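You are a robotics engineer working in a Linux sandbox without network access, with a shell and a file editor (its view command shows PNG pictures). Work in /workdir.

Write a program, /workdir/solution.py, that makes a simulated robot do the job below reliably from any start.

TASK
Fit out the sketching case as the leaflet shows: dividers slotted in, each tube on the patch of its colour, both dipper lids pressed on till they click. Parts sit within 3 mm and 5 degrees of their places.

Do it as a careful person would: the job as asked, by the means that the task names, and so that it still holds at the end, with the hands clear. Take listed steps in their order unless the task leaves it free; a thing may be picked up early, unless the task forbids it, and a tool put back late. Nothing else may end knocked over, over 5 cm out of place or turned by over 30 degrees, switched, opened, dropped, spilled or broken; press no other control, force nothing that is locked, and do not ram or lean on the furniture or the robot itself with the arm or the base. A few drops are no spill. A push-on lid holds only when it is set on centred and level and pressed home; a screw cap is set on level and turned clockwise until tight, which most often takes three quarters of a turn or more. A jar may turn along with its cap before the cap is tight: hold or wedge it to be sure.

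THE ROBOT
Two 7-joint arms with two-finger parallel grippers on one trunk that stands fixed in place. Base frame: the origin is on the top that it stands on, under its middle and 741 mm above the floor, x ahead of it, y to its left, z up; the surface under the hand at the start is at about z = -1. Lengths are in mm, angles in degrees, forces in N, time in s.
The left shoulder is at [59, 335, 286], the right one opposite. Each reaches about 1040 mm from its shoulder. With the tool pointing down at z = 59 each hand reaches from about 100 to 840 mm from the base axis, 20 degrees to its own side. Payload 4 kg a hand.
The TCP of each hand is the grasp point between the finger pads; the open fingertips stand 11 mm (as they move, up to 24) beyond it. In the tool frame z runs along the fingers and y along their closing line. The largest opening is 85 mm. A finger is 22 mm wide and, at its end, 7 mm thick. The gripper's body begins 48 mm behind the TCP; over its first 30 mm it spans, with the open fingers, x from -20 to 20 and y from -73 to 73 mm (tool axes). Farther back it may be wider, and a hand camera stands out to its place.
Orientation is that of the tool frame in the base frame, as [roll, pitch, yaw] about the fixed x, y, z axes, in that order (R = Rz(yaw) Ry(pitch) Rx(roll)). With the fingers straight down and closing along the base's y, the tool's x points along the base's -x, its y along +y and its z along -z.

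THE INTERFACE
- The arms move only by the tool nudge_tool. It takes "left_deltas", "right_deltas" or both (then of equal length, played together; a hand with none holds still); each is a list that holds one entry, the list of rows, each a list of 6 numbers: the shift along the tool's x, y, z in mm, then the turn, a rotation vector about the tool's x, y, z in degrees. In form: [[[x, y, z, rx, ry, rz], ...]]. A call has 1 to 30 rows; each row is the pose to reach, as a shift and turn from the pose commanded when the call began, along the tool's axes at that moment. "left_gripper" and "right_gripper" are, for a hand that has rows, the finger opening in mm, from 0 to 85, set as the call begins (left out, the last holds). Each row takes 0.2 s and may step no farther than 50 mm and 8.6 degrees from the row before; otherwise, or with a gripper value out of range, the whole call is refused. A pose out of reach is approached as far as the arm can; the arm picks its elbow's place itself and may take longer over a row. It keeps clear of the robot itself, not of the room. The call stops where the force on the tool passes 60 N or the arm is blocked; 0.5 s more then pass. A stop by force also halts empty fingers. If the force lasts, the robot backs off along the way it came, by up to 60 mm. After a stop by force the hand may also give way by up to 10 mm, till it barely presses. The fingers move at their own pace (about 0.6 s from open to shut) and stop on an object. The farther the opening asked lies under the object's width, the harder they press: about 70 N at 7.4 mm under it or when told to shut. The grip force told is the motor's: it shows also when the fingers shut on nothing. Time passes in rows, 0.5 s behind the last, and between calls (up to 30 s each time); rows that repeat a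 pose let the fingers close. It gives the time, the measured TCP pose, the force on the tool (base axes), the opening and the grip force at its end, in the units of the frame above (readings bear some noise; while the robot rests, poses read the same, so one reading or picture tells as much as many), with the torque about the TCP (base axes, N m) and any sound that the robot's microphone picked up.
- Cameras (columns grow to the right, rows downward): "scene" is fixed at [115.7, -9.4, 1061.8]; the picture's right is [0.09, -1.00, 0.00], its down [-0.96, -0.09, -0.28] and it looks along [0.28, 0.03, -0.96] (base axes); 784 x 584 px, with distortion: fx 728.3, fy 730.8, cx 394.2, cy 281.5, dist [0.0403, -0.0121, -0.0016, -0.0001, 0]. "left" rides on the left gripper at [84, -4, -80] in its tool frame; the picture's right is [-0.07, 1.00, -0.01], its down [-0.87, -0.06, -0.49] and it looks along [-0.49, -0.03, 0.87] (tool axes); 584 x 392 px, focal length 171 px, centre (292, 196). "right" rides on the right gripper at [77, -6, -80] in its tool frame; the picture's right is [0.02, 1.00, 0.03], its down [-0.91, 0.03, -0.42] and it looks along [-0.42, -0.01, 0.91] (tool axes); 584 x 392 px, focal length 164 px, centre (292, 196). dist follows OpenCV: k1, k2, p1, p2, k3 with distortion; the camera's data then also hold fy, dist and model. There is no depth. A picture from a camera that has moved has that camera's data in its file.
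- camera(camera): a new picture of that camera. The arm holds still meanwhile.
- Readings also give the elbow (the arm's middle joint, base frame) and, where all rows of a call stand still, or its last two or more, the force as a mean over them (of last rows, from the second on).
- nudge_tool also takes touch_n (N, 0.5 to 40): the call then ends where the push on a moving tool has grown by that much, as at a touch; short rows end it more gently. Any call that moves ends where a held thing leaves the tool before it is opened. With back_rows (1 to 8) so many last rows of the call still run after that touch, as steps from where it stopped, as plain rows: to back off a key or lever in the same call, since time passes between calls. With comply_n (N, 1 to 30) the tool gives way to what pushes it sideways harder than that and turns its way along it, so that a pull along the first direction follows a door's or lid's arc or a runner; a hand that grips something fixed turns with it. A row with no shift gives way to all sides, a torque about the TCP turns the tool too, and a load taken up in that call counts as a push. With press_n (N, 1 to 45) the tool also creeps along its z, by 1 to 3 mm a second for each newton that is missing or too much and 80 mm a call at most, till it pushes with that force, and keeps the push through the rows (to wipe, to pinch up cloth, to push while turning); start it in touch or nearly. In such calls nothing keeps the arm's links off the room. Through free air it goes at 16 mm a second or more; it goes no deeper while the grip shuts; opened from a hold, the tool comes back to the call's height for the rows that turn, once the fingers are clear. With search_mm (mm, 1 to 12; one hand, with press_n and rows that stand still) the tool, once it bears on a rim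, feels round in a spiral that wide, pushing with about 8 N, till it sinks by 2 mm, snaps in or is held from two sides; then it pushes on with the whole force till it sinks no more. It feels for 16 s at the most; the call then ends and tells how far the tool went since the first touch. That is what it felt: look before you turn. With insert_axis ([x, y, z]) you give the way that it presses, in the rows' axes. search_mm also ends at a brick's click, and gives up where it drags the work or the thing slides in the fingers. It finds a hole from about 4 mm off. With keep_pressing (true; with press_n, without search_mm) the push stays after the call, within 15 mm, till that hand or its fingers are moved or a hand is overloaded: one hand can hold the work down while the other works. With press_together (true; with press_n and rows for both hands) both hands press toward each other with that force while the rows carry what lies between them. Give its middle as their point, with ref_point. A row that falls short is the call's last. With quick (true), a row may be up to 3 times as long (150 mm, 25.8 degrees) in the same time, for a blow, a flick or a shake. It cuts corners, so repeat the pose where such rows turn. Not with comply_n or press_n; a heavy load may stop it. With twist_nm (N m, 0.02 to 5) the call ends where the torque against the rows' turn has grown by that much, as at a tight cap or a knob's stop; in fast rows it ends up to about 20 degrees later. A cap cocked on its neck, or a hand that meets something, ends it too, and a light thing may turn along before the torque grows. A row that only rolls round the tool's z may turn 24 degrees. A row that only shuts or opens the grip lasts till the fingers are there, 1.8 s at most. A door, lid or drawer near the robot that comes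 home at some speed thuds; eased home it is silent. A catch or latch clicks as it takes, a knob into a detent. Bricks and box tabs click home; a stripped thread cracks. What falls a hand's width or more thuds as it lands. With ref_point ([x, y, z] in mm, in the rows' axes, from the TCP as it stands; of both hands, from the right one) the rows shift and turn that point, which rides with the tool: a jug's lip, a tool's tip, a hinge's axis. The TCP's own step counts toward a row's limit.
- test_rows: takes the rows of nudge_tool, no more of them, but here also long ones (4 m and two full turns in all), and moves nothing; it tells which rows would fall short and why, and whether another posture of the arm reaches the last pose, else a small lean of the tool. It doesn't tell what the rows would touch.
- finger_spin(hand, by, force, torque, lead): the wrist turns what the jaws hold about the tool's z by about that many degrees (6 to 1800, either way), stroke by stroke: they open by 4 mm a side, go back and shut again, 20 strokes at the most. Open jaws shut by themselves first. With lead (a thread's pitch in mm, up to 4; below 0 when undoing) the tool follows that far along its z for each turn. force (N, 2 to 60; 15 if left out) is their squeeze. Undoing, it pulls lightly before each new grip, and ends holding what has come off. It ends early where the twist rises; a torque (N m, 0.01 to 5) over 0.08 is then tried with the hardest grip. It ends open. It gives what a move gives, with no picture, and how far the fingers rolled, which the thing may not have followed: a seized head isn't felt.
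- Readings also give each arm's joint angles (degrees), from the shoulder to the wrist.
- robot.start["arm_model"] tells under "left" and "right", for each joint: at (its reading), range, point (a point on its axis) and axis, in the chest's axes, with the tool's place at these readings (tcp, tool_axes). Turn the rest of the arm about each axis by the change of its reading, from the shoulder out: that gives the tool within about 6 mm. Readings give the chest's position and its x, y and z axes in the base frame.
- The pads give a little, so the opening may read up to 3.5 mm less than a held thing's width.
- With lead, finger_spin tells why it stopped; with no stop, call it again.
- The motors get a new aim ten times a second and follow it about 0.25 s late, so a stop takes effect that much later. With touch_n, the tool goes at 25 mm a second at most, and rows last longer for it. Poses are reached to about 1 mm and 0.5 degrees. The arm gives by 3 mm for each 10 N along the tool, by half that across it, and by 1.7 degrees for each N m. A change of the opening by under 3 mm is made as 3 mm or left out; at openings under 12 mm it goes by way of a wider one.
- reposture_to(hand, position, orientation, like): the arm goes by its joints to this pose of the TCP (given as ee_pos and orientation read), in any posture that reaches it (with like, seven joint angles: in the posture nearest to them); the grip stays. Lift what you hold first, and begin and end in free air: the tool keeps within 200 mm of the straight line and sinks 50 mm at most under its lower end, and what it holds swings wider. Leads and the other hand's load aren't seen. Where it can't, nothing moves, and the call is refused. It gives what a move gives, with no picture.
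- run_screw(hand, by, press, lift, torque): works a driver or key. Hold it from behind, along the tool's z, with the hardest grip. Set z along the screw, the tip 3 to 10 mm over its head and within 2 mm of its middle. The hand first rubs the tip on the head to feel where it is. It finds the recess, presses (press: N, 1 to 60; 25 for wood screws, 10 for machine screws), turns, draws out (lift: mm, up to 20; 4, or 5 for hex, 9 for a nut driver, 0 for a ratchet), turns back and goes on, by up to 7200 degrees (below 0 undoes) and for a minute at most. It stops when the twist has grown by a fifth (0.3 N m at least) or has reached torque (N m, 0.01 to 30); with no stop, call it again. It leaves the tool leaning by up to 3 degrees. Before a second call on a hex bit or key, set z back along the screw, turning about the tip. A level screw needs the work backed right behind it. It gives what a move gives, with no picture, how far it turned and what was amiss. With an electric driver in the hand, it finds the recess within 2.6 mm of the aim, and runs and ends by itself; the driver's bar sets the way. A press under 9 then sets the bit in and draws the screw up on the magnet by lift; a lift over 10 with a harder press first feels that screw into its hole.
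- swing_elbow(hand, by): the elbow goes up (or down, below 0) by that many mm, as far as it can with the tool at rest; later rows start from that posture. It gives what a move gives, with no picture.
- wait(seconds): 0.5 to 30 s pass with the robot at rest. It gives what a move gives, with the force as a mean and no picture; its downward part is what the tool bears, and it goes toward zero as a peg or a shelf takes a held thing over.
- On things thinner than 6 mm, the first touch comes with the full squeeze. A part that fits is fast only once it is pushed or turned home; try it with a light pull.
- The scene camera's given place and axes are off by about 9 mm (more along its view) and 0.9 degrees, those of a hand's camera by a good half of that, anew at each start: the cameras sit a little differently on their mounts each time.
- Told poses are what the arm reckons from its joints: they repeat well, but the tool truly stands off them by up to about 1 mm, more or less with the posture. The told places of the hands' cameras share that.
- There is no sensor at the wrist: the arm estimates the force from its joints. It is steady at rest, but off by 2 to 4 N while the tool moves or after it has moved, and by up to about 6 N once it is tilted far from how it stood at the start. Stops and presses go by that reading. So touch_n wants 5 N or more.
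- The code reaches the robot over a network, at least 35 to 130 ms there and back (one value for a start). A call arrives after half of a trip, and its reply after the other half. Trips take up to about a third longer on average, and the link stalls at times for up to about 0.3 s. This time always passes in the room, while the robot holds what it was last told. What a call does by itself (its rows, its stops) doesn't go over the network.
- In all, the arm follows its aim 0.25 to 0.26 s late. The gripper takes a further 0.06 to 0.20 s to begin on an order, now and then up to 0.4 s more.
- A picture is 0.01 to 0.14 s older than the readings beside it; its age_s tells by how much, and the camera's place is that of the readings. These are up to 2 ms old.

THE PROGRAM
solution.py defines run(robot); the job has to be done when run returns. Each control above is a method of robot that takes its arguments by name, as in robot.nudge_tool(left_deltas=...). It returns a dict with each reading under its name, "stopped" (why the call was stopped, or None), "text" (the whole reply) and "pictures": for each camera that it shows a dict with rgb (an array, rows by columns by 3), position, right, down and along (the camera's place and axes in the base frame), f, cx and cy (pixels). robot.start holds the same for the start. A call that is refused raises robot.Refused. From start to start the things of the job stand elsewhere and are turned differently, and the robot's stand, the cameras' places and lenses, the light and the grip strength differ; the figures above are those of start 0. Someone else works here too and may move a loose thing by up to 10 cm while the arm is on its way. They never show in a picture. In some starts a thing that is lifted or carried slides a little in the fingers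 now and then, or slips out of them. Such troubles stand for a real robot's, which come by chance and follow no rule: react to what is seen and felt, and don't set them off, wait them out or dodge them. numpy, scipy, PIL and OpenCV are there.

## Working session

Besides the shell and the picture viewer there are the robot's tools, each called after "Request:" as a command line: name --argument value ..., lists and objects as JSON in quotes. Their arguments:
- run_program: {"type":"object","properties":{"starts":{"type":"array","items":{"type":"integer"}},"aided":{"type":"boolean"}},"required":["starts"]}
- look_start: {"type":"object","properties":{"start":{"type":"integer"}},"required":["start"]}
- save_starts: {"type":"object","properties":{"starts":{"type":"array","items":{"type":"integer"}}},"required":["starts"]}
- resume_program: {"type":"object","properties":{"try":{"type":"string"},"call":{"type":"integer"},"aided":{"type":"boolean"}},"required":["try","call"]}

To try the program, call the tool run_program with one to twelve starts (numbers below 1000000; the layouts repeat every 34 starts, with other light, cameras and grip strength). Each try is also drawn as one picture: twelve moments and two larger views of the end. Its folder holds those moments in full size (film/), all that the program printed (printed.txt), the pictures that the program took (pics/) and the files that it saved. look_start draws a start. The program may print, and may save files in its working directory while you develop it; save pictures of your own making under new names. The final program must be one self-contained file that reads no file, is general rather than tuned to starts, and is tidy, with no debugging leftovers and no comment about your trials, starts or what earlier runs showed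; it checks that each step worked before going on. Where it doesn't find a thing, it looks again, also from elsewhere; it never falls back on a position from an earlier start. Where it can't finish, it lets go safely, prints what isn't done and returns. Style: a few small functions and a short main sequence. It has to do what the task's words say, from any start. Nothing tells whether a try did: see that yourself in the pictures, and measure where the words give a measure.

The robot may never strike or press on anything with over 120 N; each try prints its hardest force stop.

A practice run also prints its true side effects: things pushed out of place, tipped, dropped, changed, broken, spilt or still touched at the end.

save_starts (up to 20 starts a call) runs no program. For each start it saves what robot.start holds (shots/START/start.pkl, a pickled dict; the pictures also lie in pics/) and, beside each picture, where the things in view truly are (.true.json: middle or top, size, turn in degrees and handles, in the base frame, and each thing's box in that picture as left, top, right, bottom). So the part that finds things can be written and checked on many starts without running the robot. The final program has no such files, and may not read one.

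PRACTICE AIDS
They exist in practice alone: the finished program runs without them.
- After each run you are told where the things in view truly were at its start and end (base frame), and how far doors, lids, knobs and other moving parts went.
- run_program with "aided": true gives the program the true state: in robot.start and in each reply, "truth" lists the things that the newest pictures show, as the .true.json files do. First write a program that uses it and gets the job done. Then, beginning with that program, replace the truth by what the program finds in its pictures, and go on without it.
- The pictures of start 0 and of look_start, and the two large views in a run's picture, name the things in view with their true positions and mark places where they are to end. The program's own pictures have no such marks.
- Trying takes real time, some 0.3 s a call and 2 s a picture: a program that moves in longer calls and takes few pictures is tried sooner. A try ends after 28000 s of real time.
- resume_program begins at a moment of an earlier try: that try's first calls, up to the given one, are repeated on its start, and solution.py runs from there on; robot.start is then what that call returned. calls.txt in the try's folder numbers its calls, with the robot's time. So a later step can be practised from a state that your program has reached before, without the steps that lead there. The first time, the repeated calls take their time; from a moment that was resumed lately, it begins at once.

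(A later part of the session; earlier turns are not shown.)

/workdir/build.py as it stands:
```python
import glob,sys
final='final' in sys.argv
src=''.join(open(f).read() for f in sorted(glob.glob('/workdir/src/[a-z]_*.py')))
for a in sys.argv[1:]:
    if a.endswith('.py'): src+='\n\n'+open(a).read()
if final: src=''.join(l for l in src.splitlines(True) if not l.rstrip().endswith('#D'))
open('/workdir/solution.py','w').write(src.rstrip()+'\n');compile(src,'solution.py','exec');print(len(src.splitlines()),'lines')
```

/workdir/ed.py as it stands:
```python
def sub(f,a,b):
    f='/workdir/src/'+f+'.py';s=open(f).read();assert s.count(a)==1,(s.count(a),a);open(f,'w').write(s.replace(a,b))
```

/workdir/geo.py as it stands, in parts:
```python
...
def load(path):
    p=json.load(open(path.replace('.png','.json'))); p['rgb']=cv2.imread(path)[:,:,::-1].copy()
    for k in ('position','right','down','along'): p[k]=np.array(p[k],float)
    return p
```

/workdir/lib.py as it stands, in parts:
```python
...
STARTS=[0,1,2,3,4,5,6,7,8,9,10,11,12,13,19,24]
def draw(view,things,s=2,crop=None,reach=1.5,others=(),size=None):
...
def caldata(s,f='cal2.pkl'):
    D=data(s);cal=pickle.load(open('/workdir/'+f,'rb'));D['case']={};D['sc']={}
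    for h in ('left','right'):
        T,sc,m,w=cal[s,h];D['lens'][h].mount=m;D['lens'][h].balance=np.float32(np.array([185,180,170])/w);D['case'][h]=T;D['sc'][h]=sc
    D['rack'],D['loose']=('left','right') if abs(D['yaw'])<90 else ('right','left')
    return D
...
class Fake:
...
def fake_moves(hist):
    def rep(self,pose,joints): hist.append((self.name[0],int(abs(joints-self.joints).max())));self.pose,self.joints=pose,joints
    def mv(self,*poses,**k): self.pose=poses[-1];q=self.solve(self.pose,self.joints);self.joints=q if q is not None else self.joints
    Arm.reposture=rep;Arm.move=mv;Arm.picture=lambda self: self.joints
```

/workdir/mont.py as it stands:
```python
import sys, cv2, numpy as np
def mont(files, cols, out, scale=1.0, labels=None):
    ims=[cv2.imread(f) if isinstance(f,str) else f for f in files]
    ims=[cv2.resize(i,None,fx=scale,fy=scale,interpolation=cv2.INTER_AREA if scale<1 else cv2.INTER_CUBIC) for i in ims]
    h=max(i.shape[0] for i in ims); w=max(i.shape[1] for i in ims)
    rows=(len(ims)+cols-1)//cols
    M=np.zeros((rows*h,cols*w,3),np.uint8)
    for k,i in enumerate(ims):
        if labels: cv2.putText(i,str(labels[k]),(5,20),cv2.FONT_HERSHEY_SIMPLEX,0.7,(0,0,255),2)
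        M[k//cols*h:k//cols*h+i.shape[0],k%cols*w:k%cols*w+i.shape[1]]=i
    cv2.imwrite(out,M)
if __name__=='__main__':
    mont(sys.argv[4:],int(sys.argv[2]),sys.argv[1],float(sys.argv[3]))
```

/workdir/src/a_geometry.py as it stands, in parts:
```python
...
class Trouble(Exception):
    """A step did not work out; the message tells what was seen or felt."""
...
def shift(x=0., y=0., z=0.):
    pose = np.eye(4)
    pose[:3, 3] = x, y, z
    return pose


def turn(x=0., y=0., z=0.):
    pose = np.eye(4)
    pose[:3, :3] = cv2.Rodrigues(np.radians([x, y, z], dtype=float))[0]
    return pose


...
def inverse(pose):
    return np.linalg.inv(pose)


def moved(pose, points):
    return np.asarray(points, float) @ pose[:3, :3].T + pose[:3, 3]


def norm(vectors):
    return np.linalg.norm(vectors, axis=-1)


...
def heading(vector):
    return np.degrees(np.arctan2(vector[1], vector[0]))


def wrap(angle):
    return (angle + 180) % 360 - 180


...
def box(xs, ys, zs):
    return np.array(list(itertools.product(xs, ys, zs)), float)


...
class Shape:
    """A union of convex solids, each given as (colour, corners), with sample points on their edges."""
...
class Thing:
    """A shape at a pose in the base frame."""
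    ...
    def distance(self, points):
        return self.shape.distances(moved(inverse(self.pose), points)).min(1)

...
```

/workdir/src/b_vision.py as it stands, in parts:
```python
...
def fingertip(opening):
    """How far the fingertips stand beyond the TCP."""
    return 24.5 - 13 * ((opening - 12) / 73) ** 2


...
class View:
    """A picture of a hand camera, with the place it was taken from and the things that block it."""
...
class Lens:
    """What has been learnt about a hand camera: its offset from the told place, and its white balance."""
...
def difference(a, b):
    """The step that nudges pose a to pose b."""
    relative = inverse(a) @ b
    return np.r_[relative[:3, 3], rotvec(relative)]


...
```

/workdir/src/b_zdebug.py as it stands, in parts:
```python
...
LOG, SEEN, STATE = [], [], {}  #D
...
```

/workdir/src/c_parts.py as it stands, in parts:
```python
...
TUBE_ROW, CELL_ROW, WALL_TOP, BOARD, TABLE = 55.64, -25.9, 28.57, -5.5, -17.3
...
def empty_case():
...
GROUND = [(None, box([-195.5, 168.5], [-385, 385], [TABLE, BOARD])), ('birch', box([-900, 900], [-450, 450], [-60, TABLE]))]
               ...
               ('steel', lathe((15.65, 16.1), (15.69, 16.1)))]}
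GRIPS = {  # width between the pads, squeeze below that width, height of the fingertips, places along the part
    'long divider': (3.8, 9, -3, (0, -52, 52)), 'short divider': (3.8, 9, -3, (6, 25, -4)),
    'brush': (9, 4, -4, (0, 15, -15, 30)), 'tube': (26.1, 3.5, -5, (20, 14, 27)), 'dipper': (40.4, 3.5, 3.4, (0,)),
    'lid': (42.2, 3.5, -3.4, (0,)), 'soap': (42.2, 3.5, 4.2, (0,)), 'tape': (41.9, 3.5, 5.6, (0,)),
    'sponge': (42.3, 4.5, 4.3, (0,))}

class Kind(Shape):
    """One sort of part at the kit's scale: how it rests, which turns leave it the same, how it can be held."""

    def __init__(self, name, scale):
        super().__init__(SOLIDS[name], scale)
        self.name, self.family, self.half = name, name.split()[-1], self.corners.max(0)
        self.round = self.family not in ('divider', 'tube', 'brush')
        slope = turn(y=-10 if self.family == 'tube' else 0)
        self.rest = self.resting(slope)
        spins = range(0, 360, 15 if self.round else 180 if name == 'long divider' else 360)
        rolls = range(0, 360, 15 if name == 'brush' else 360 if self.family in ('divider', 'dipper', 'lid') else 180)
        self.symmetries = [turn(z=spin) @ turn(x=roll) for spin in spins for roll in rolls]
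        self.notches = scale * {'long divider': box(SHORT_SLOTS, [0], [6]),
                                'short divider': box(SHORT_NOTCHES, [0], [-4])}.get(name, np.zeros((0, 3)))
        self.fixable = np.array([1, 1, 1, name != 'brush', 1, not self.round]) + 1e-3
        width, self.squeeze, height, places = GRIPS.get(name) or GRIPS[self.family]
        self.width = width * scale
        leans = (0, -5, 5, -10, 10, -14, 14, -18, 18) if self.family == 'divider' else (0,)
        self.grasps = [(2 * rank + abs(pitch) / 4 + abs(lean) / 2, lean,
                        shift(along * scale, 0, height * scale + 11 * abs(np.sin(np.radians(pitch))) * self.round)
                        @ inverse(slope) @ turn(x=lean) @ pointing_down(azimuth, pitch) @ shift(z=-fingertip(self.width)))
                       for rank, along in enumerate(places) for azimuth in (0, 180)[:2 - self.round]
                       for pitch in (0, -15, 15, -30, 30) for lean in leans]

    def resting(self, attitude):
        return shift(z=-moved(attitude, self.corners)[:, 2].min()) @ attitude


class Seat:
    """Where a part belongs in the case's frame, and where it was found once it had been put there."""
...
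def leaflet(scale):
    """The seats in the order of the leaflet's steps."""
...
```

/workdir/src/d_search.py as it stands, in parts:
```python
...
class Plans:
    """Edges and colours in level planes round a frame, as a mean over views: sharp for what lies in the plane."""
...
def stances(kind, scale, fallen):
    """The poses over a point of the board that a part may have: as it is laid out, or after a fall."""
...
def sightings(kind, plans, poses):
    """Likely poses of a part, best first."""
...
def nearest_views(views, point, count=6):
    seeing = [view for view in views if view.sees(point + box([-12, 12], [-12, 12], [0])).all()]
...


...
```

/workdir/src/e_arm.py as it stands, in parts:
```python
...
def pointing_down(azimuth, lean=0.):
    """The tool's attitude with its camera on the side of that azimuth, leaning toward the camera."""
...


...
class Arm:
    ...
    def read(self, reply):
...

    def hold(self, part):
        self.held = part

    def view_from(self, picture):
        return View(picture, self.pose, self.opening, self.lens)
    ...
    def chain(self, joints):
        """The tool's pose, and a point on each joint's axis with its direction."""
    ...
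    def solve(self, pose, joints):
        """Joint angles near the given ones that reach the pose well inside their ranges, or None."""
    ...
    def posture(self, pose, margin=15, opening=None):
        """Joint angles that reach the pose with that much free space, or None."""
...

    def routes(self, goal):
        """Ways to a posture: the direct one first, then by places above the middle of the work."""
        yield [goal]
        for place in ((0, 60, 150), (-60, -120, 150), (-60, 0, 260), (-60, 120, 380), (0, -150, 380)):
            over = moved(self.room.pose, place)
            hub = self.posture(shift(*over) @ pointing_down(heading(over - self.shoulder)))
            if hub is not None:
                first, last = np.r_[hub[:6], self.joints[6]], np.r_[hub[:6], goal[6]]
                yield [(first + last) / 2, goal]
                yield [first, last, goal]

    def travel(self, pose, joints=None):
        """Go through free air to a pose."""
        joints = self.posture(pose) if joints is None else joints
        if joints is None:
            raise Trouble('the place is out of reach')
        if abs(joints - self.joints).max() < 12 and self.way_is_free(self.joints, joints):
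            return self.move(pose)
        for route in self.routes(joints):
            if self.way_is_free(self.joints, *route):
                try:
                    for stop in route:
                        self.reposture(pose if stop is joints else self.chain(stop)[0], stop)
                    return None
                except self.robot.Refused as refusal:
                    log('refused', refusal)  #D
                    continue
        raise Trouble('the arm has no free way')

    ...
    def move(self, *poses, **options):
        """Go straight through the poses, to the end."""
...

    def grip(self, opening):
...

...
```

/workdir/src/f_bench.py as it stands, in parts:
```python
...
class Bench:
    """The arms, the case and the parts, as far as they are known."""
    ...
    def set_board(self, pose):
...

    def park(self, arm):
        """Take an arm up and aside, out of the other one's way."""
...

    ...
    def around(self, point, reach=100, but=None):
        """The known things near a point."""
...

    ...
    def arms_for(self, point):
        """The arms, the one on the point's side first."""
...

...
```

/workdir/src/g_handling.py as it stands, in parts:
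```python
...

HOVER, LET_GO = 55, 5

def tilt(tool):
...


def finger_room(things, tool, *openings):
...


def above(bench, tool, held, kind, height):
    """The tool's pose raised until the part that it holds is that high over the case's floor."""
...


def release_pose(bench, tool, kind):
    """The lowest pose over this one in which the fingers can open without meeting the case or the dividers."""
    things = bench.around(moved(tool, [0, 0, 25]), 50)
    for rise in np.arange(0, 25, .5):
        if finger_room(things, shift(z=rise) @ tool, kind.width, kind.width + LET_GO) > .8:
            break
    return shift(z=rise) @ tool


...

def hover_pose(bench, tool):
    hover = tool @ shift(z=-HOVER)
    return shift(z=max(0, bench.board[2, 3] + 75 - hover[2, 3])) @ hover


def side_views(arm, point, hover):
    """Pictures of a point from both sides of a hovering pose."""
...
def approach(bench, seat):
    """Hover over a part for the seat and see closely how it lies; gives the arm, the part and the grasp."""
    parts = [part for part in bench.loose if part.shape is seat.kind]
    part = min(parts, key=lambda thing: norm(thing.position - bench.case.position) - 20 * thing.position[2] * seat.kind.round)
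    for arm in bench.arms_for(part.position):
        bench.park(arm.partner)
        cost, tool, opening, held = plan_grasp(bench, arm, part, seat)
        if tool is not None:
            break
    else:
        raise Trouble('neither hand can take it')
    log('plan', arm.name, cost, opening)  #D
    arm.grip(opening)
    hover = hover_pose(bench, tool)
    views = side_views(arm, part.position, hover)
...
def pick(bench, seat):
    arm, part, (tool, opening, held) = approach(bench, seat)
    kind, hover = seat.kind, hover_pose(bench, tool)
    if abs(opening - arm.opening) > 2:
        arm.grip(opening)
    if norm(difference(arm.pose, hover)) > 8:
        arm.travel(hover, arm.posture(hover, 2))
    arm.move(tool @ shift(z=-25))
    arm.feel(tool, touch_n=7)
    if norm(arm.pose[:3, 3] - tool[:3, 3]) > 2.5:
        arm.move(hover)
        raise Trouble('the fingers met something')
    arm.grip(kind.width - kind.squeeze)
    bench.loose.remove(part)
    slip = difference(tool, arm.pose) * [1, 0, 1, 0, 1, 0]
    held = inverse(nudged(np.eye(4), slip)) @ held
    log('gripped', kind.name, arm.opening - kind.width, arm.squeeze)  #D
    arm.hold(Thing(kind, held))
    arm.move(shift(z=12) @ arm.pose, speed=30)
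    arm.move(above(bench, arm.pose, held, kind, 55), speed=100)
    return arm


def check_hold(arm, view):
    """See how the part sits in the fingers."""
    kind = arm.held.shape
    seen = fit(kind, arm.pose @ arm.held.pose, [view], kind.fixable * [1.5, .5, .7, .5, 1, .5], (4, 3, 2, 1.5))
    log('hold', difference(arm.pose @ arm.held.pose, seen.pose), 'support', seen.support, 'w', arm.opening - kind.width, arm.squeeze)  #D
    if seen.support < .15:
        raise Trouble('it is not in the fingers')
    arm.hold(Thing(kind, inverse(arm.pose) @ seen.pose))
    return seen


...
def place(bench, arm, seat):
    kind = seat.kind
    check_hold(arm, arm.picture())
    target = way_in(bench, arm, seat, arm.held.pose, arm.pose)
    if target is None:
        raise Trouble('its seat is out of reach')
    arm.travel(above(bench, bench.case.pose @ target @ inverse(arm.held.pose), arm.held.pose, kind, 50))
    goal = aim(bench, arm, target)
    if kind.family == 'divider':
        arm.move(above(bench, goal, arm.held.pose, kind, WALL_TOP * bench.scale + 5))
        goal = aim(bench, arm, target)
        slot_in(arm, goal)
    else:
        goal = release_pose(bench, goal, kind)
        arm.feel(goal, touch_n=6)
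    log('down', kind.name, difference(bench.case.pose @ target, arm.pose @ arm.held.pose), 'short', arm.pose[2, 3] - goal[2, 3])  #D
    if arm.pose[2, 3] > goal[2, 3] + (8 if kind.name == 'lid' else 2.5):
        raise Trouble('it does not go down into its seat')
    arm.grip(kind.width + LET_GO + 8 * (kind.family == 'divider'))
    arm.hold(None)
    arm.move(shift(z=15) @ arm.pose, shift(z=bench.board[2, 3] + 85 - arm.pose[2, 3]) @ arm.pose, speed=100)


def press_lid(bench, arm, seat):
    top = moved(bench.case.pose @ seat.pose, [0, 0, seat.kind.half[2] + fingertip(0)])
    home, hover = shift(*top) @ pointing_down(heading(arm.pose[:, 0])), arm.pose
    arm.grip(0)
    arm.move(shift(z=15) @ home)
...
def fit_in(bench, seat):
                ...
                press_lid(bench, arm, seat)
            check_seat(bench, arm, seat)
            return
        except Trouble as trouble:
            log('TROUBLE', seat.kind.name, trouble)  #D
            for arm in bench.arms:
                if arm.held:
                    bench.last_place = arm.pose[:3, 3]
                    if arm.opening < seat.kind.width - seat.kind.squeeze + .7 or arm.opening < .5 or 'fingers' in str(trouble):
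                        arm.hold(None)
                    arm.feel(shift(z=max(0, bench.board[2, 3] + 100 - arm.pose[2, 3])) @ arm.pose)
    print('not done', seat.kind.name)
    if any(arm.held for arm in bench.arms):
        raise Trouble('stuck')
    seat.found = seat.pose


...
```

```bash
cd /workdir && python3 - <<'E'
from ed import sub
s=open('src/c_parts.py').read()
a=s.index('GRIPS = {');b=s.index('class Kind')
s=s[:a]+'''GRIPS = {  # squeeze below the width; then, best first: heights of the fingertips, places along the part, rolls
    'long divider': (9, (-3,), (0, -52, 52), (0, 5, 10, 15)), 'short divider': (9, (-3,), (6, 25, -4), (0, 4, 8, 11, 14, 18)),
    'brush': (4, (-3.5,), (0, 15, -15, 30), (0,)), 'tube': (3.5, (-4.5,), (22, 14, 0, -12, -24), (0, 12, 24, 36)),
    'dipper': (3.5, (3.4,), (0,), (0,)), 'lid': (3.5, (-3.4,), (0,), (0,)), 'soap': (3.5, (4.7,), (0,), (0,)),
    'tape': (3.5, (6,), (0,), (0,)), 'sponge': (4.5, (4.8,), (0,), (0,))}


class Grasp:
    """A way to hold a part: the tool's pose on the part, the width between the pads, the part's pose in the tool."""

    def __init__(self, kind, tips, roll, attitude, cost):
        points = moved(inverse(tips @ turn(x=roll) @ attitude), kind.points)
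        flat = kind.family == 'divider'
        self.width = 2 * kind.half[1] if flat else np.ptp(points[(abs(points[:, 0]) < 11) & (points[:, 2] < 0), 1])
        back = attitude @ shift(z=-fingertip(self.width))
        self.tool, self.cost = tips @ turn(x=roll) @ back, cost
        self.held = inverse(tips @ back if flat else self.tool)  # a flat part comes to lie against the pads
        self.spare = flat * abs(roll) / 3


'''+s[b:]
a=s.index('        width, self.squeeze');b=s.index('    def resting')
s=s[:a]+'''        self.squeeze, (height,), places, rolls = GRIPS.get(name) or GRIPS[self.family]
        self.grasps = [Grasp(self, shift(along * scale, 0, height * scale) @ inverse(slope), roll,
                             pointing_down(azimuth, pitch), 2 * rank + abs(pitch) / 3 + abs(roll) / 3)
                       for rank, along in enumerate(places) for azimuth in (0, 180)[:2 - self.round]
                       for pitch in (0, -15, 15, -30, 30) for roll in {*rolls, *np.negative(rolls)}]

'''+s[b:]
open('src/c_parts.py','w').write(s)
s=open('src/e_arm.py').read()
a=s.index('    def routes(');b=s.index('    def travel')
s=s[:a]+'''    def raised(self, joints):
        higher = self.solve(shift(z=90) @ self.chain(joints)[0], joints)
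        return joints if higher is None else higher

    def routes(self, goal):
        """Ways to a posture: the direct one first, then from above, then by places over the middle of the work."""
        yield [goal]
        up, over = self.raised(self.joints), self.raised(goal)
        yield from ([(up + over) / 2, goal], [up, over, goal])
        for place in ((0, 60, 170), (-60, -120, 170), (-60, 0, 260), (-60, 120, 380), (0, -150, 380)):
            point = moved(self.room.pose, place)
            hub = self.posture(shift(*point) @ pointing_down(heading(point - self.shoulder)))
            if hub is not None:
                first, last = np.r_[hub[:6], self.joints[6]], np.r_[hub[:6], goal[6]]
                yield from ([(first + last) / 2, goal], [first, last, goal], [up, first, last, over, goal])

'''+s[b:]
s=s.replace('''    def hold(self, part):
        self.held = part

''','')
open('src/e_arm.py','w').write(s)
s=open('src/g_handling.py').read()
a=s.index('def release_pose');b=s.index('def hover_pose')
s=s[:a]+'''def release_pose(bench, tool, width):
    """The lowest pose over this one in which the fingers can open without meeting the case or the dividers."""
    things = [bench.ground, *bench.around(moved(tool, [0, 0, 25]), 50)]
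    for rise in np.arange(0, 30, .5):
        if finger_room(things, shift(z=rise) @ tool, width, width + LET_GO) > .7:
            break
    return shift(z=rise) @ tool


def way_in(bench, arm, seat, held, width, tool):
    """The cost and the best of the part's equal poses in a seat that the arm can reach with this hold, or None."""
    options = []
    for symmetry in seat.kind.symmetries:
        goal = bench.case.pose @ seat.pose @ symmetry @ inverse(held)
        if tilt(goal) < (32 if seat in bench.seats else 50):
            drop = release_pose(bench, goal, width)[2, 3] - goal[2, 3]
            options.append((drop + tilt(goal) / 4 + norm(difference(tool, goal)[3:]) / 90, seat.pose @ symmetry, goal))
    for cost, target, goal in sorted(options, key=lambda option: option[0]):
        if cost < REGRASP and all(arm.posture(shift(z=rise) @ goal) is not None for rise in (0, HOVER)):
            return cost, target
    return REGRASP + 10, None


def spare_seat(bench, arm):
    """A free, level place on the board for the part that the arm holds, and its target there."""
    kind, things, options = arm.held.shape, bench.around(bench.board[:3, 3], 999), []
    footprint = box(np.linspace(-1, 1, 9) * kind.half[0], np.linspace(-1, 1, 4) * (kind.half[1] + 12), [0])
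    for x, y, yaw in itertools.product(range(-120, 121, 20), range(-330, -170, 20), range(0, 360, 45)):
        pose = bench.board @ shift(x, y, BOARD * bench.scale) @ turn(z=yaw) @ kind.rest
        room = min(thing.distance(moved(pose, footprint)).min() for thing in things)
        options.append((abs(x) / 40 - min(room, 20), pose))
    for _, pose in sorted(options, key=lambda option: option[0])[:40]:
        seat = Seat(kind, inverse(bench.case.pose) @ pose)
        target = way_in(bench, arm, seat, arm.held.pose, arm.held.width, arm.pose)[1]
        if target is not None:
            return seat, target
    raise Trouble('there is no place to set it down')


def plan_grasp(bench, arm, part, seat):
    """The best way for an arm to take a part: its cost, the grasp, the tool's pose and the opening."""
    kind, things, best = part.shape, bench.around(part.position, 120, part), (150, None, None, None)
    options = []
    for symmetry, grasp in itertools.product(kind.symmetries, kind.grasps):
        tool = part.pose @ symmetry @ grasp.tool
        if tool[2, 2] < -.68:
            roll = abs(wrap(heading(tool[:, 0]) - heading(tool[:3, 3] - arm.shoulder)))
            options.append((grasp.cost + tilt(tool) / 8 + roll / 90, grasp, tool))
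    for least, grasp, tool in sorted(options, key=lambda option: option[0]):
        if least >= best[0] - 3:
            break
        least += 10 * max(0, 1.5 - finger_room([bench.ground], tool, grasp.width, grasp.width + 6)) ** 2
        cost, opening = min((least + (16 - spare) / 2 + 2 * max(0, 4 - room) ** 2, grasp.width + grasp.spare + spare)
                            for spare in (16, 11, 6) for room in [finger_room(things, tool, grasp.width, grasp.width + spare)])
        if cost < best[0] and all(arm.posture(pose, 6, opening) is not None for pose in (tool, hover_pose(bench, tool))):
            cost += way_in(bench, arm, seat, grasp.held, grasp.width, tool)[0]
            best = min(best, (cost, grasp, tool, opening), key=lambda option: option[0])
    return best


'''+s[b:]
s=s.replace("HOVER, LET_GO = 55, 5","HOVER, LET_GO, REGRASP = 55, 4, 26")
s=s.replace("cost, tool, opening, held = plan_grasp","cost, _, tool, opening = plan_grasp")
s=s.replace("arm, part, (tool, opening, held) = approach","arm, part, (grasp, tool, opening) = approach")
s=s.replace("""    arm.grip(kind.width - kind.squeeze)""","""    arm.grip(grasp.width - kind.squeeze)""").replace("slip)) @ held","slip)) @ grasp.held").replace("'gripped', kind.name, arm.opening - kind.width","'gripped', kind.name, arm.opening - grasp.width")
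s=s.replace("    arm.hold(Thing(kind, held))\n","    arm.held = Thing(kind, held)\n    arm.held.width = grasp.width\n")
s=s.replace("arm.hold(Thing(kind, inverse(arm.pose) @ seen.pose))","arm.held.pose = inverse(arm.pose) @ seen.pose").replace("arm.hold(None)","arm.held = None")
s=s.replace("seat.kind.width","arm.held.width").replace("kind.width","arm.held.width").replace("release_pose(bench, goal, kind)","release_pose(bench, goal, arm.held.width)")
s=s.replace("""    target = way_in(bench, arm, seat, arm.held.pose, arm.pose)
    if target is None:
        raise Trouble('its seat is out of reach')
""","""    target = way_in(bench, arm, seat, arm.held.pose, arm.held.width, arm.pose)[1]
    if target is None:
        seat, target = spare_seat(bench, arm)
""").replace("""@ arm.pose, speed=100)


def press_lid""","""@ arm.pose, speed=100)
    if seat not in bench.seats:
        bench.loose.append(Thing(kind, bench.case.pose @ seat.pose))
        raise Trouble('it had to be set down for a better grip')


def press_lid""")
open('src/g_handling.py','w').write(s)
E
cat > t15.py <<'E'
from lib import *
from multiprocessing import Pool
FD=pickle.load(open('found2.pkl','rb'))
def one(s):
    hist=[];fake_moves(hist);D=caldata(s);b=Bench(Fake(s));b.scale=sc=np.mean(list(D['sc'].values()));b.case=Thing(Shape(empty_case(),sc),D['case']['left']);b.set_board(b.case.pose)
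    b.ground,b.seats=Thing(Shape(GROUND,sc),b.board),leaflet(sc);K={x.kind.name:x.kind for x in b.seats}
    b.loose=[Thing(K[n],P) for n in FD[s] for P in FD[s][n]];line=[];t=time.time()
    for seat in b.seats:
        part=min([p for p in b.loose if p.shape is seat.kind],key=lambda p:norm(p.position-b.case.position))
        for arm in b.arms_for(part.position):
            b.park(arm.partner);cost,g,tool,op=plan_grasp(b,arm,part,seat)
            if tool is not None: break
        if tool is None: line.append(seat.kind.name[:2]+'NONE');continue
        try:
            arm.opening=op;h=hover_pose(b,tool);n=len(side_views(arm,part.position,h));arm.travel(h,arm.posture(h,2));b.loose.remove(part)
            arm.held=Thing(seat.kind,g.held);arm.held.width=g.width;arm.move(above(b,tool,g.held,seat.kind,55));T=way_in(b,arm,seat,g.held,g.width,tool)[1];st=T is None
            if st: T=spare_seat(b,arm)[1]
            G=b.case.pose@T@inverse(g.held);arm.travel(above(b,G,g.held,seat.kind,50));arm.held=None
            if cost>23 or st or n==0 or seat.kind.name=='brush': line.append('%s%s%d/%.0f%s%s t%d'%(seat.kind.name[:2],arm.name[0].upper(),cost,release_pose(b,G,g.width)[2,3]-G[2,3],'*'*(2-n),'S'*st,tilt(tool)))
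        except Trouble as e: line.append(seat.kind.name+str(e));arm.held=None
        seat.found=seat.pose
    print(s,*line,'%.0fs'%(time.time()-t),sep='  ',flush=True)
Pool(2).map(one,[int(a) for a in sys.argv[1:]] or STARTS,1)
E
timeout 575 python3 t15.py
```

```text
1  grR25/14 t9  blR27/18 t10  brL9/0* t15  brL17/12* t13  158s
0  white tubethe arm has no free way  grR56/18 t8  liR25/6* t14  brL8/0* t13  brL17/12* t18  219s
2  blNONE  diR31/10 t26  diR31/10** t28  liR43/2 t15  brL6/0* t0  brL17/8* t15  159s
3  grR47/3S t3  brL8/0* t14  brL16/8* t14  159s
4  grR27/18 t7  blR87/12 t12  yeR24/20 t8  brL7/0 t4  brL15/12* t1  157s
5  grR27/18* t6  brL8/0* t14  brL18/8* t29  186s
```

```bash
cd /workdir && python3 build.py && python3 -m pyflakes solution.py 2>&1 | head
```

```text
1243 lines
python3.13: No module named pyflakes
```

Request:
run_program --starts '[1,6,8]' --aided true

```text
start 1: the program crashed; ended at 187 s after 85 calls; force stops 0; side effects: sb long0 is still touched; picture: runs/013_start1/film.png
truly, at the start (base frame, mm): long divider middle [469.0, 241.0, 20.0], turned 7.0 degrees; long divider middle [465.0, 276.0, 20.0], turned -173.0 degrees; short divider middle [460.0, 315.0, 20.0], turned -173.0 degrees; short divider middle [456.0, 353.0, 20.0], turned -173.0 degrees; short divider middle [451.0, 391.0, 20.0], turned -173.0 degrees; short divider middle [447.0, 429.0, 20.0], turned 7.0 degrees; yellow gouache tube middle [469.0, -233.0, 13.0], turned 171.0 degrees; red gouache tube middle [408.0, -250.0, 13.0], turned -172.0 degrees; blue gouache tube middle [269.0, -134.0, 3.0], turned 15.0 degrees; green gouache tube middle [288.0, -261.0, 9.0], turned -32.0 degrees; white gouache tube middle [585.0, -250.0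, 13.0], turned 121.0 degrees; water dipper middle [448.0, -102.0, 17.0], turned 93.0 degrees; travel brush middle [310.0, 342.0, 15.0], turned 97.0 degrees; water dipper middle [597.0, -168.0, 17.0], turned -2.0 degrees; travel brush middle [261.0, 337.0, 15.0], turned 97.0 degrees; round sponge middle [340.0, -157.0, 14.0]
truly, at the end (base frame, mm): long divider middle [461.0, 71.0, 84.0], turned -83.0 degrees; long divider middle [465.0, 276.0, 20.0], turned -173.0 degrees; short divider middle [460.0, 315.0, 20.0], turned -173.0 degrees; short divider middle [456.0, 353.0, 20.0], turned -173.0 degrees; short divider middle [451.0, 391.0, 20.0], turned -173.0 degrees; short divider middle [447.0, 429.0, 20.0], turned 7.0 degrees; yellow gouache tube middle [469.0, -233.0, 13.0], turned 171.0 degrees; red gouache tube middle [408.0, -250.0, 13.0], turned -172.0 degrees; blue gouache tube middle [269.0, -134.0, 3.0], turned 15.0 degrees; green gouache tube middle [288.0, -261.0, 9.0], turned -32.0 degrees; white gouache tube middle [585.0, -250.0, 13.0], turned 121.0 degrees; water dipper middle [448.0, -102.0, 17.0], turned 93.0 degrees; travel brush middle [310.0, 342.0, 15.0], turned 97.0 degrees; water dipper middle [597.0, -168.0, 17.0], turned -2.0 degrees; travel brush middle [261.0, 337.0, 15.0], turned 97.0 degrees; round sponge middle [340.0, -157.0, 14.0]
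not done long divider
Traceback (most recent call last):
  File "solution.py", line 1239, in run
    fit_in(bench, seat)
    ~~~~~~^^^^^^^^^^^^^
  File "solution.py", line 1229, in fit_in
    raise Trouble('stuck')
<run_path>.Trouble: stuck

start 6: the program crashed; ended at 191 s after 84 calls; force stops 0; side effects: sb long0 is still touched; picture: runs/013_start6/film.png
truly, at the start (base frame, mm): long divider middle [505.0, 152.0, 23.0], turned 174.0 degrees; long divider middle [509.0, 197.0, 20.0], turned 178.0 degrees; short divider middle [513.0, 231.0, 23.0], turned 174.0 degrees; short divider middle [517.0, 272.0, 23.0], turned -6.0 degrees; short divider middle [522.0, 312.0, 23.0], turned 174.0 degrees; short divider middle [526.0, 352.0, 23.0], turned -6.0 degrees; yellow gouache tube middle [574.0, -341.0, 16.0], turned 21.0 degrees; red gouache tube middle [387.0, -346.0, 16.0], turned 154.0 degrees; blue gouache tube middle [256.0, -328.0, 16.0], turned 174.0 degrees; green gouache tube middle [342.0, -319.0, 16.0], turned -26.0 degrees; white gouache tube middle [482.0, -385.0, 16.0], turned 166.0 degrees; water dipper middle [239.0, -5.0, 15.0], turned -35.0 degrees; travel brush middle [363.0, 295.0, 18.0], turned 84.0 degrees; water dipper middle [282.0, -247.0, 20.0], turned 70.0 degrees; travel brush middle [312.0, 300.0, 18.0], turned 84.0 degrees; round sponge middle [202.0, -369.0, 12.0]
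truly, at the end (base frame, mm): long divider middle [458.0, -22.0, 88.0], turned 84.0 degrees; long divider middle [509.0, 197.0, 20.0], turned 178.0 degrees; short divider middle [513.0, 231.0, 23.0], turned 174.0 degrees; short divider middle [517.0, 272.0, 23.0], turned -6.0 degrees; short divider middle [522.0, 312.0, 23.0], turned 174.0 degrees; short divider middle [526.0, 352.0, 23.0], turned -6.0 degrees; yellow gouache tube middle [574.0, -341.0, 16.0], turned 21.0 degrees; red gouache tube middle [387.0, -346.0, 16.0], turned 154.0 degrees; blue gouache tube middle [256.0, -328.0, 16.0], turned 174.0 degrees; green gouache tube middle [342.0, -319.0, 16.0], turned -26.0 degrees; white gouache tube middle [482.0, -385.0, 16.0], turned 166.0 degrees; water dipper middle [239.0, -5.0, 15.0], turned -35.0 degrees; travel brush middle [363.0, 295.0, 18.0], turned 84.0 degrees; water dipper middle [282.0, -247.0, 20.0], turned 70.0 degrees; travel brush middle [312.0, 300.0, 18.0], turned 84.0 degrees; round sponge middle [202.0, -369.0, 12.0]
not done long divider
Traceback (most recent call last):
  File "solution.py", line 1239, in run
    fit_in(bench, seat)
    ~~~~~~^^^^^^^^^^^^^
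  File "solution.py", line 1229, in fit_in
    raise Trouble('stuck')
<run_path>.Trouble: stuck

start 8: the program crashed; ended at 206 s after 87 calls; force stops 0; side effects: sb long0 is still touched; picture: runs/013_start8/film.png
truly, at the start (base frame, mm): long divider middle [487.0, -168.0, 26.0], turned 6.0 degrees; long divider middle [491.0, -204.0, 26.0], turned 6.0 degrees; short divider middle [495.0, -243.0, 26.0], turned -174.0 degrees; short divider middle [499.0, -281.0, 26.0], turned -174.0 degrees; short divider middle [504.0, -320.0, 26.0], turned 6.0 degrees; short divider middle [508.0, -358.0, 26.0], turned 6.0 degrees; yellow gouache tube middle [411.0, 343.0, 19.0], turned -77.0 degrees; red gouache tube middle [273.0, 298.0, 15.0], turned -76.0 degrees; blue gouache tube middle [499.0, 367.0, 19.0], turned -161.0 degrees; green gouache tube middle [633.0, 298.0, 19.0], turned 176.0 degrees; white gouache tube middle [566.0, 338.0, 19.0], turned 11.0 degrees; water dipper middle [645.0, 206.0, 23.0], turned 25.0 degrees; travel brush middle [647.0, -272.0, 21.0], turned -84.0 degrees; water dipper middle [356.0, 164.0, 23.0], turned 92.0 degrees; travel brush middle [696.0, -267.0, 21.0], turned -84.0 degrees; round sponge middle [388.0, 245.0, 20.0]
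truly, at the end (base frame, mm): long divider middle [498.0, 3.0, 90.0], turned 96.0 degrees; long divider middle [491.0, -204.0, 26.0], turned 6.0 degrees; short divider middle [495.0, -243.0, 26.0], turned -174.0 degrees; short divider middle [499.0, -281.0, 26.0], turned -174.0 degrees; short divider middle [504.0, -320.0, 26.0], turned 6.0 degrees; short divider middle [508.0, -358.0, 26.0], turned 6.0 degrees; yellow gouache tube middle [411.0, 343.0, 19.0], turned -77.0 degrees; red gouache tube middle [273.0, 298.0, 15.0], turned -75.0 degrees; blue gouache tube middle [499.0, 367.0, 19.0], turned -161.0 degrees; green gouache tube middle [633.0, 298.0, 19.0], turned 176.0 degrees; white gouache tube middle [566.0, 338.0, 19.0], turned 11.0 degrees; water dipper middle [645.0, 206.0, 23.0], turned 25.0 degrees; travel brush middle [647.0, -272.0, 21.0], turned -84.0 degrees; water dipper middle [356.0, 164.0, 23.0], turned 92.0 degrees; travel brush middle [696.0, -267.0, 21.0], turned -84.0 degrees; round sponge middle [388.0, 245.0, 20.0]
not done long divider
Traceback (most recent call last):
  File "solution.py", line 1239, in run
    fit_in(bench, seat)
    ~~~~~~^^^^^^^^^^^^^
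  File "solution.py", line 1229, in fit_in
    raise Trouble('stuck')
<run_path>.Trouble: stuck
```

```bash
cd /workdir; grep -v '^   \.' runs/013_start1/log.txt | grep -v '^ *\. ' | tail -42 | cut -c1-170; tail -22 runs/013_start1/log.txt | grep '^ *\. ' | cut -c1-220; ls runs/013_start1; head -c 600 runs/013_start1/calls.txt
```

```text
found green tube [-213.6 -304.8 -0.9] yaw 52.0 tilt [ 10.1 -14.1] support 0.62
 not green tube [ -93. -308.6 4.6] yaw -90.8 tilt [-7.8 -6. ] support 0.00
 not green tube [ -30.1 -300.4 4.6] yaw -107.7 tilt [-9.4 -3.2] support 0.00
found blue tube [-214.8 -176.9 -5.1] yaw 100.4 tilt [ 7.2 -22.4] support 0.61
 not blue tube [ -93. -308.6 4.6] yaw -90.8 tilt [-7.8 -6. ] support 0.00
 not blue tube [ -30.1 -300.4 4.6] yaw -107.7 tilt [-9.4 -3.2] support 0.00
found red tube [ -92.9 -308.6 4.4] yaw -90.9 tilt [-7.9 -5.6] support 0.72
 not red tube [ -93.6 -276.6 -3.8] yaw 94.3 tilt [-17.8 -9.2] support 0.22
 not red tube [ -30.1 -300.4 4.6] yaw -107.7 tilt [-9.4 -3.2] support 0.00
found yellow tube [ -30.1 -300.4 4.6] yaw -107.8 tilt [-9.5 -3.6] support 0.77
 not yellow tube [ -20.1 -268.3 -1.4] yaw 75.2 tilt [-18.3 -6.4] support 0.19
 not yellow tube [ -44.7 -270.2 3.2] yaw 157.8 tilt [-6.5 2.8] support 0.14
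found lid [ -85.8 -228. 1.1] yaw -0.0 tilt [ 0.3 -0.1] support 0.70
 not lid [ -31.2 -169.2 -8.8] yaw -1.8 tilt [ 3.5 -8.4] support 0.25
 not lid [ 117.9 -238.3 -8. ] yaw -0.9 tilt [ 0.8 -3.9] support 0.16
found soap [ 46.5 -196.6 8.2] yaw -0.3 tilt [-3.2 -2.1] support 0.72
 not soap [-148.7 -208.8 9.3] yaw -0.0 tilt [-0.3 0.3] support 0.00
found tape [-169.6 -386.9 1.1] yaw -0.0 tilt [22.7 -0.1] support 0.67
 not tape [-148.5 -208.5 8.5] yaw -0.0 tilt [-1.3 1.1] support 0.00
found sponge [-148.5 -208.7 9. ] yaw -0.1 tilt [ 1.1 -0.2] support 0.72
found brush [-162.1 287.4 8.3] yaw 90.1 tilt [-1.4 0.2] support 0.62
found brush [-113.5 287.4 8.4] yaw 89.8 tilt [-1.2 0. ] support 0.61
 not brush [-162.3 240.9 9.6] yaw -90.6 tilt [-1.2 0.2] support 0.41
 not brush [-113.8 240.9 9.3] yaw -90.4 tilt [-1.1 11.4] support 0.38
found dipper [ 104.4 -253.2 11.9] yaw -0.0 tilt [ 0.6 -0.2] support 0.62
found dipper [ -35.1 -168.4 10.4] yaw 0.0 tilt [-0.2 -0.3] support 0.60
==== long divider cpu 58.76
plan left 2.56 19.7
seen long divider [ 30.6 167.7 13.5] yaw -0.1 tilt [-0. -0.] support 0.78 moved [ 1.97 0.94 1.07 -0.2 -16.42 179.18] (np.float64(0.20729911989367802), np.float64(0.782628
gripped long divider -0.0 73.3
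hold [ 0.03 0.55 -0.03 -0.1 -0. 0.21] support 0.8 w -0.0 73.7
hold [-0.64 -0.17 0.03 -0.01 -0.07 0.14] support 0.68 w -0.0 73.2
case [-0.61 0.5 0.49 -0.01 -0. -0.03] support 0.0
TROUBLE long divider the case is not where it was
hold [-0.88 0.08 -0.03 -0.01 -0.15 -0.11] support 0.63 w -0.0 73.8
hold [-0.21 -0. 0.04 -0.01 -0.06 0.07] support 0.62 w -0.0 73.5
case [-0.65 0.68 0.35 -0.01 -0. -0.02] support 0.0
TROUBLE long divider the case is not where it was
hold [-0.27 0.05 -0.05 -0.01 -0.11 -0.02] support 0.66 w -0.0 73.0
hold [-0.11 -0.01 0.05 -0.01 -0.02 0.04] support 0.63 w -0.0 73.6
case [-0.62 0.46 0.45 -0.01 -0.01 -0.01] support 0.0
TROUBLE long divider the case is not where it was
 . 75 l t 181.1 [ 1.46 -0.76 82.97] az -90.09 [0. 0.1] F [-1.2 1.9 -0.2] M [-0.21 -0.22 -0.03] w 3.7 73.2 J [32 38 -2 97 1 45 48]  
 . 76 picture
 . 77 l t 182.2 [ 1.42 -0.35 99.97] az -89.99 [-0. 0.1] F [-1.9 1.2 0. ] M [-0.11 -0.16 -0.18] w 3.7 73.8 J [32 36 -2 96 1 48 48]  
 . 78 picture
 . 79 l t 183.2 [ 1.28 0.88 82.57] az -90.49 [-0.5 0.2] F [-1.8 1.4 -0.6] M [-0.06 -0.24 0.02] w 3.7 73.5 J [31 38 -2 98 1 45 49]  
 . 80 picture
 . 81 l t 184.3 [ 1.9 1. 100.37] az -90.49 [-0.5 0.2] F [-1.4 1.5 0.1] M [-0.15 -0.24 -0.12] w 3.7 73.0 J [31 36 -3 97 1 48 49]  
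 . 82 picture
 . 83 l t 185.4 [ 1.55 1.45 83.07] az -90.49 [-0.5 0.2] F [-0.7 1.4 1.2] M [-0.09 0. -0.01] w 3.7 73.6 J [31 37 -3 98 2 45 49]  
 . 84 picture
 . 85 l t 186.5 [ 0.86 1.54 99.37] az -90.49 [-0.5 0.2] F [-0.8 2.2 -1.3] M [-0.21 0.02 -0.14] w 3.7 73.8 J [30 36 -3 97 2 47 49]  
calls.txt
film
film.png
log.txt
pics
printed.txt
solution.py
state.pkl
1 10.8 s reposture_to
2 13.7 s reposture_to
3 13.8 s camera
4 15.9 s reposture_to
5 16.0 s camera
6 19.4 s reposture_to
7 22.6 s reposture_to
8 22.7 s camera
9 29.5 s reposture_to
10 29.6 s camera
11 31.9 s reposture_to
12 32.0 s camera
13 33.7 s reposture_to
14 33.7 s camera
15 44.1 s reposture_to
16 44.1 s camera
17 45.9 s reposture_to
18 46.0 s camera
19 48.9 s reposture_to
20 49.0 s camera
21 51.2 s reposture_to
22 51.3 s camera
23 52.8 s reposture_to
24 52.9 s camera
25 54.8 s reposture_to
26 54.9 s camera
27 56.6 s reposture_to
28 56.7 s camera
29 58.4 s reposture_to
30 58.4 s camera
31 
```

```bash
cd /workdir && ls runs/013_start1/pics | head -8; cat runs/013_start1/pics/003_right.json | head -c 600; cat >> lib.py <<'E'
def replay(r):
    """views of a run by call number, and a bench for it"""
    import json
    d=glob.glob(f'/workdir/runs/{r}')[0];S=pickle.load(open(d+'/state.pkl','rb'));L={};V={}
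    for h,(m,w) in S['lens'].items(): L[h]=Lens();L[h].mount,L[h].balance=m,w
    class Lazy(dict):
        def __missing__(s,n):
            e=next(e for e in S['seen'] if e['n']==n);f='%s/pics/%03d_%s'%(d,n,e['hand']);p=json.load(open(f+'.json'));p['rgb']=cv2.imread(f+'.png')[:,:,::-1]
            v=s[n]=View(p,e['tool'],e['w'],L[e['hand']]);v.number=n;v.hand=e['hand'];return v
    b=Bench.__new__(Bench);b.scale=sc=S['scale'];b.board=S['board'];b.case=Thing(Shape(empty_case(),sc),S['case']);b.ground=Thing(Shape(GROUND,sc),b.board);b.seats=leaflet(sc);b.loose=[]
    b.K={x.kind.name:x.kind for x in b.seats};b.V=Lazy();b.N=[e['n'] for e in S['seen']];b.S=S
    return b
E
cat > t16.py <<'E'
from lib import *
b=replay('013_start1');vs=[b.V[n] for n in b.N if n<62]
P=Plans(vs,b.board,(320,450));k=b.K['lid']
for p in itertools.islice(sightings(k,P,stances(k,b.scale,False)),6): print(moved(inverse(b.board),p[:3,3]),STATE['score'],[v.number for v in nearest_views(vs,p[:3,3])])
mont([draw(v,[],1) for v in vs],7,'v/a.jpg',.48,labels=[v.number for v in vs])
E
python3 t16.py; grep -h 'divider\|lid' runs/013_start{1,6,8}/log.txt | grep 'found\|seen' | cut -c1-130
```

```text
000_left.json
000_left.png
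000_right.json
000_right.png
000_scene.json
000_scene.png
004_right.json
004_right.png
found long divider [ 32.5 168.8 12.6] yaw 180.0 tilt [10.4 -0.1] support 0.50
found long divider [ 32.7 203. 17.5] yaw 180.0 tilt [-0.1 0. ] support 0.48
found short divider [ 30.8 358.8 10.5] yaw 0.0 tilt [-0.3 -0.1] support 0.60
found short divider [ 30.9 319.7 11.9] yaw -180.0 tilt [-0.6 0.9] support 0.58
found short divider [ 31.3 243.7 15. ] yaw -178.9 tilt [ 0. -2.7] support 0.43
found short divider [ 31.1 281.5 12.6] yaw -179.8 tilt [ 1.9 -0.9] support 0.42
found lid [ -85.8 -228. 1.1] yaw -0.0 tilt [ 0.3 -0.1] support 0.70
seen long divider [ 30.6 167.7 13.5] yaw -0.1 tilt [-0. -0.] support 0.78 moved [ 1.97 0.94 1.07 -0.2 -16.42 179.18] (np.float64(0
found long divider [ 30.2 223.5 11. ] yaw -176.2 tilt [0.3 1.9] support 0.68
found long divider [ 31. 178.5 13.8] yaw 0.1 tilt [ 0.4 -0. ] support 0.61
found short divider [ 31.1 338.8 14.1] yaw 179.9 tilt [ 0.4 -0.3] support 0.65
found short divider [ 30.8 257.7 14.2] yaw -179.9 tilt [0.6 0. ] support 0.55
found short divider [ 30. 298.3 14.1] yaw 0.1 tilt [1.4 0. ] support 0.54
found short divider [ 31.5 379.2 14.6] yaw 0.2 tilt [-0.2 0.8] support 0.52
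found lid [ -22.6 -198.1 0.7] yaw 0.0 tilt [-0.1 -0.1] support 0.45
found lid [-220.5 -4.6 7. ] yaw -0.0 tilt [ 0.3 -22.6] support 0.34
seen long divider [ 30.7 178.1 14.1] yaw -180.0 tilt [-0. 0.1] support 0.80 moved [ -0.33 -0.38 0.34 0.14 0.57 179.94] (np.float64
found long divider [ 27.4 205.2 13.3] yaw 179.7 tilt [0.7 0.3] support 0.68
found long divider [ 26.9 169.8 14.3] yaw 179.9 tilt [-0.7 0. ] support 0.56
found short divider [ 27.9 361.3 11.5] yaw -179.9 tilt [-0.4 0.1] support 0.72
found short divider [ 27.3 244.9 13.8] yaw -0.1 tilt [0.2 0.1] support 0.69
found short divider [ 27.7 283.5 13.7] yaw -0.1 tilt [0. 0.2] support 0.69
found short divider [ 27.9 322.1 14.6] yaw 180.0 tilt [-0.5 -0.1] support 0.67
found lid [-214.5 -125.2 -11.1] yaw 0.0 tilt [0.3 0.1] support 0.79
found lid [ -42.2 -231.4 0.9] yaw 0.0 tilt [-0.1 -0.1] support 0.69
seen long divider [ 28.2 169.4 13.8] yaw 0.0 tilt [0. 0.1] support 0.85 moved [ -1.31 0.41 -0.54 0.03 -1.14 -179.93] (np.float64(0cat: runs/013_start1/pics/003_right.json: No such file or directory
Traceback (most recent call last):
  File "/workdir/t16.py", line 2, in <module>
    b=replay('013_start1');vs=[b.V[n] for n in b.N if n<62]
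                               ~~~^^^
  File "/workdir/lib.py", line 104, in __missing__
    e=next(e for e in S['seen'] if e['n']==n);f='%s/pics/%03d_%s'%(d,n,e['hand']);p=json.load(open(f+'.json'));p['rgb']=cv2.imread(f+'.png')[:,:,::-1]
                                                                                              ~~~~^^^^^^^^^^^
FileNotFoundError: [Errno 2] No such file or directory: '/workdir/runs/013_start1/pics/003_right.json'
```

View /workdir/v/a.jpg

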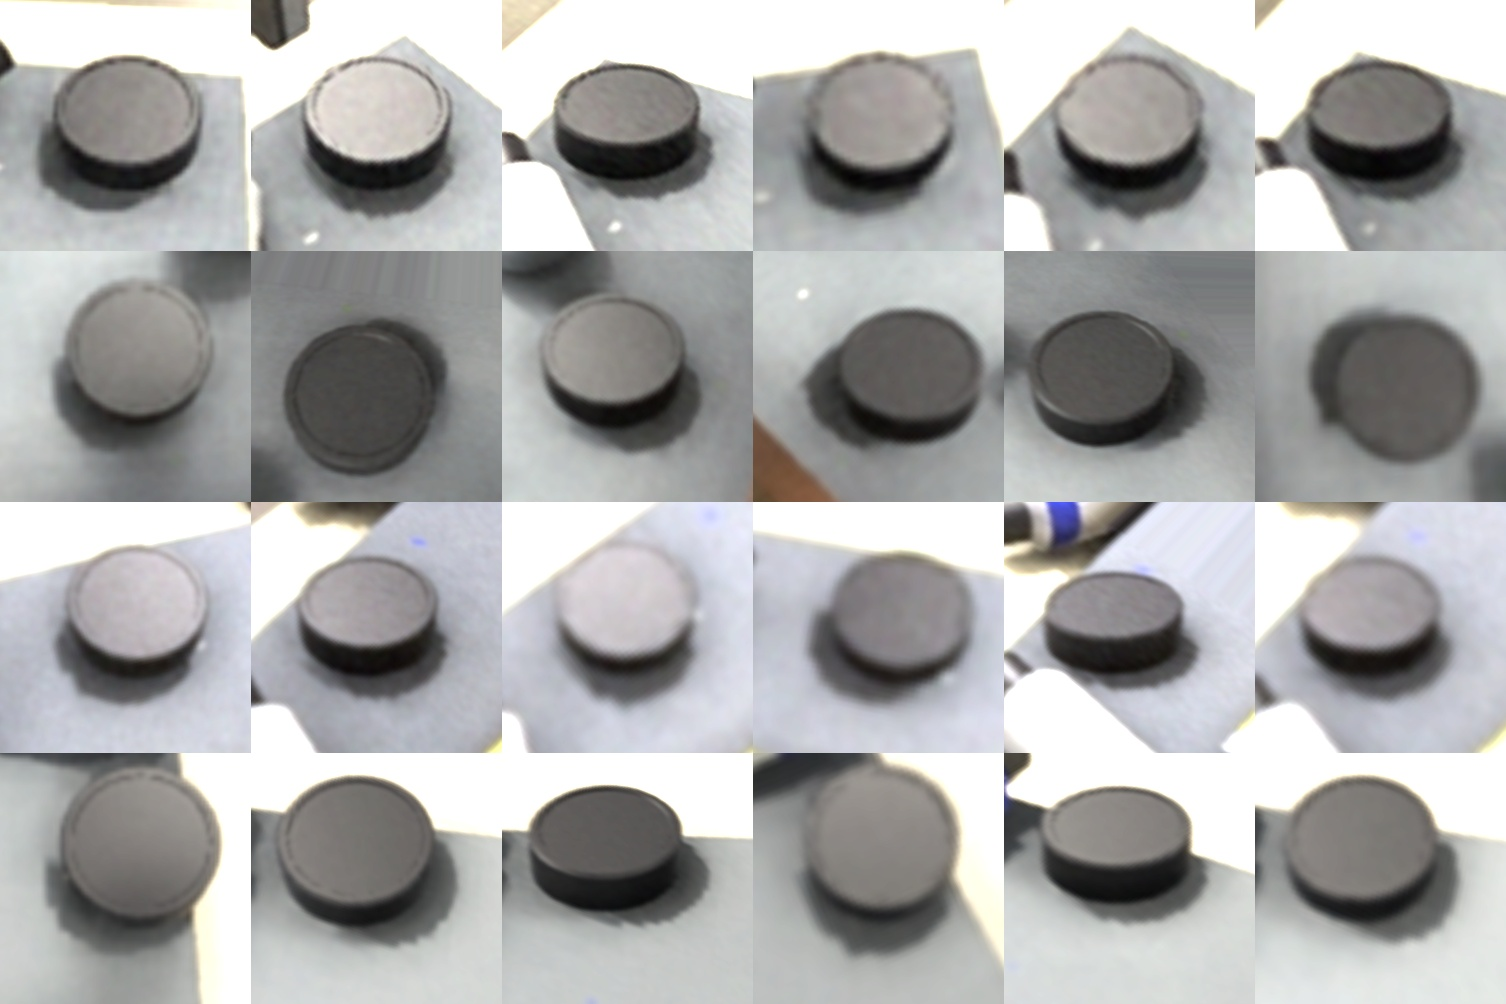

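```bash
cd /workdir && sed -i "s/%(d,n,e\['hand'\])/%(d,n+1,e['hand'])/" lib.py; cat runs/013_start1/pics/004_right.json | head -c 500; echo; python3 t16.py
```

```text
{"position": [489.8, 90.2, 276.5], "right": [0.0709, 0.9974, -0.0072], "down": [0.9499, -0.0653, 0.3058], "along": [0.3044, -0.0285, -0.9521], "f": 160.4, "cx": 292.0, "cy": 196.0, "age_s": 0.038}Traceback (most recent call last):
  File "/workdir/t16.py", line 2, in <module>
    b=replay('013_start1');vs=[b.V[n] for n in b.N if n<62]
                               ~~~^^^
  File "/workdir/lib.py", line 104, in __missing__
    e=next(e for e in S['seen'] if e['n']==n);f='%s/pics/%03d_%s'%(d,n+1,e['hand']);p=json.load(open(f+'.json'));p['rgb']=cv2.imread(f+'.png')[:,:,::-1]
                                                                                                ~~~~^^^^^^^^^^^
FileNotFoundError: [Errno 2] No such file or directory: '/workdir/runs/013_start1/pics/006_right.json'
```

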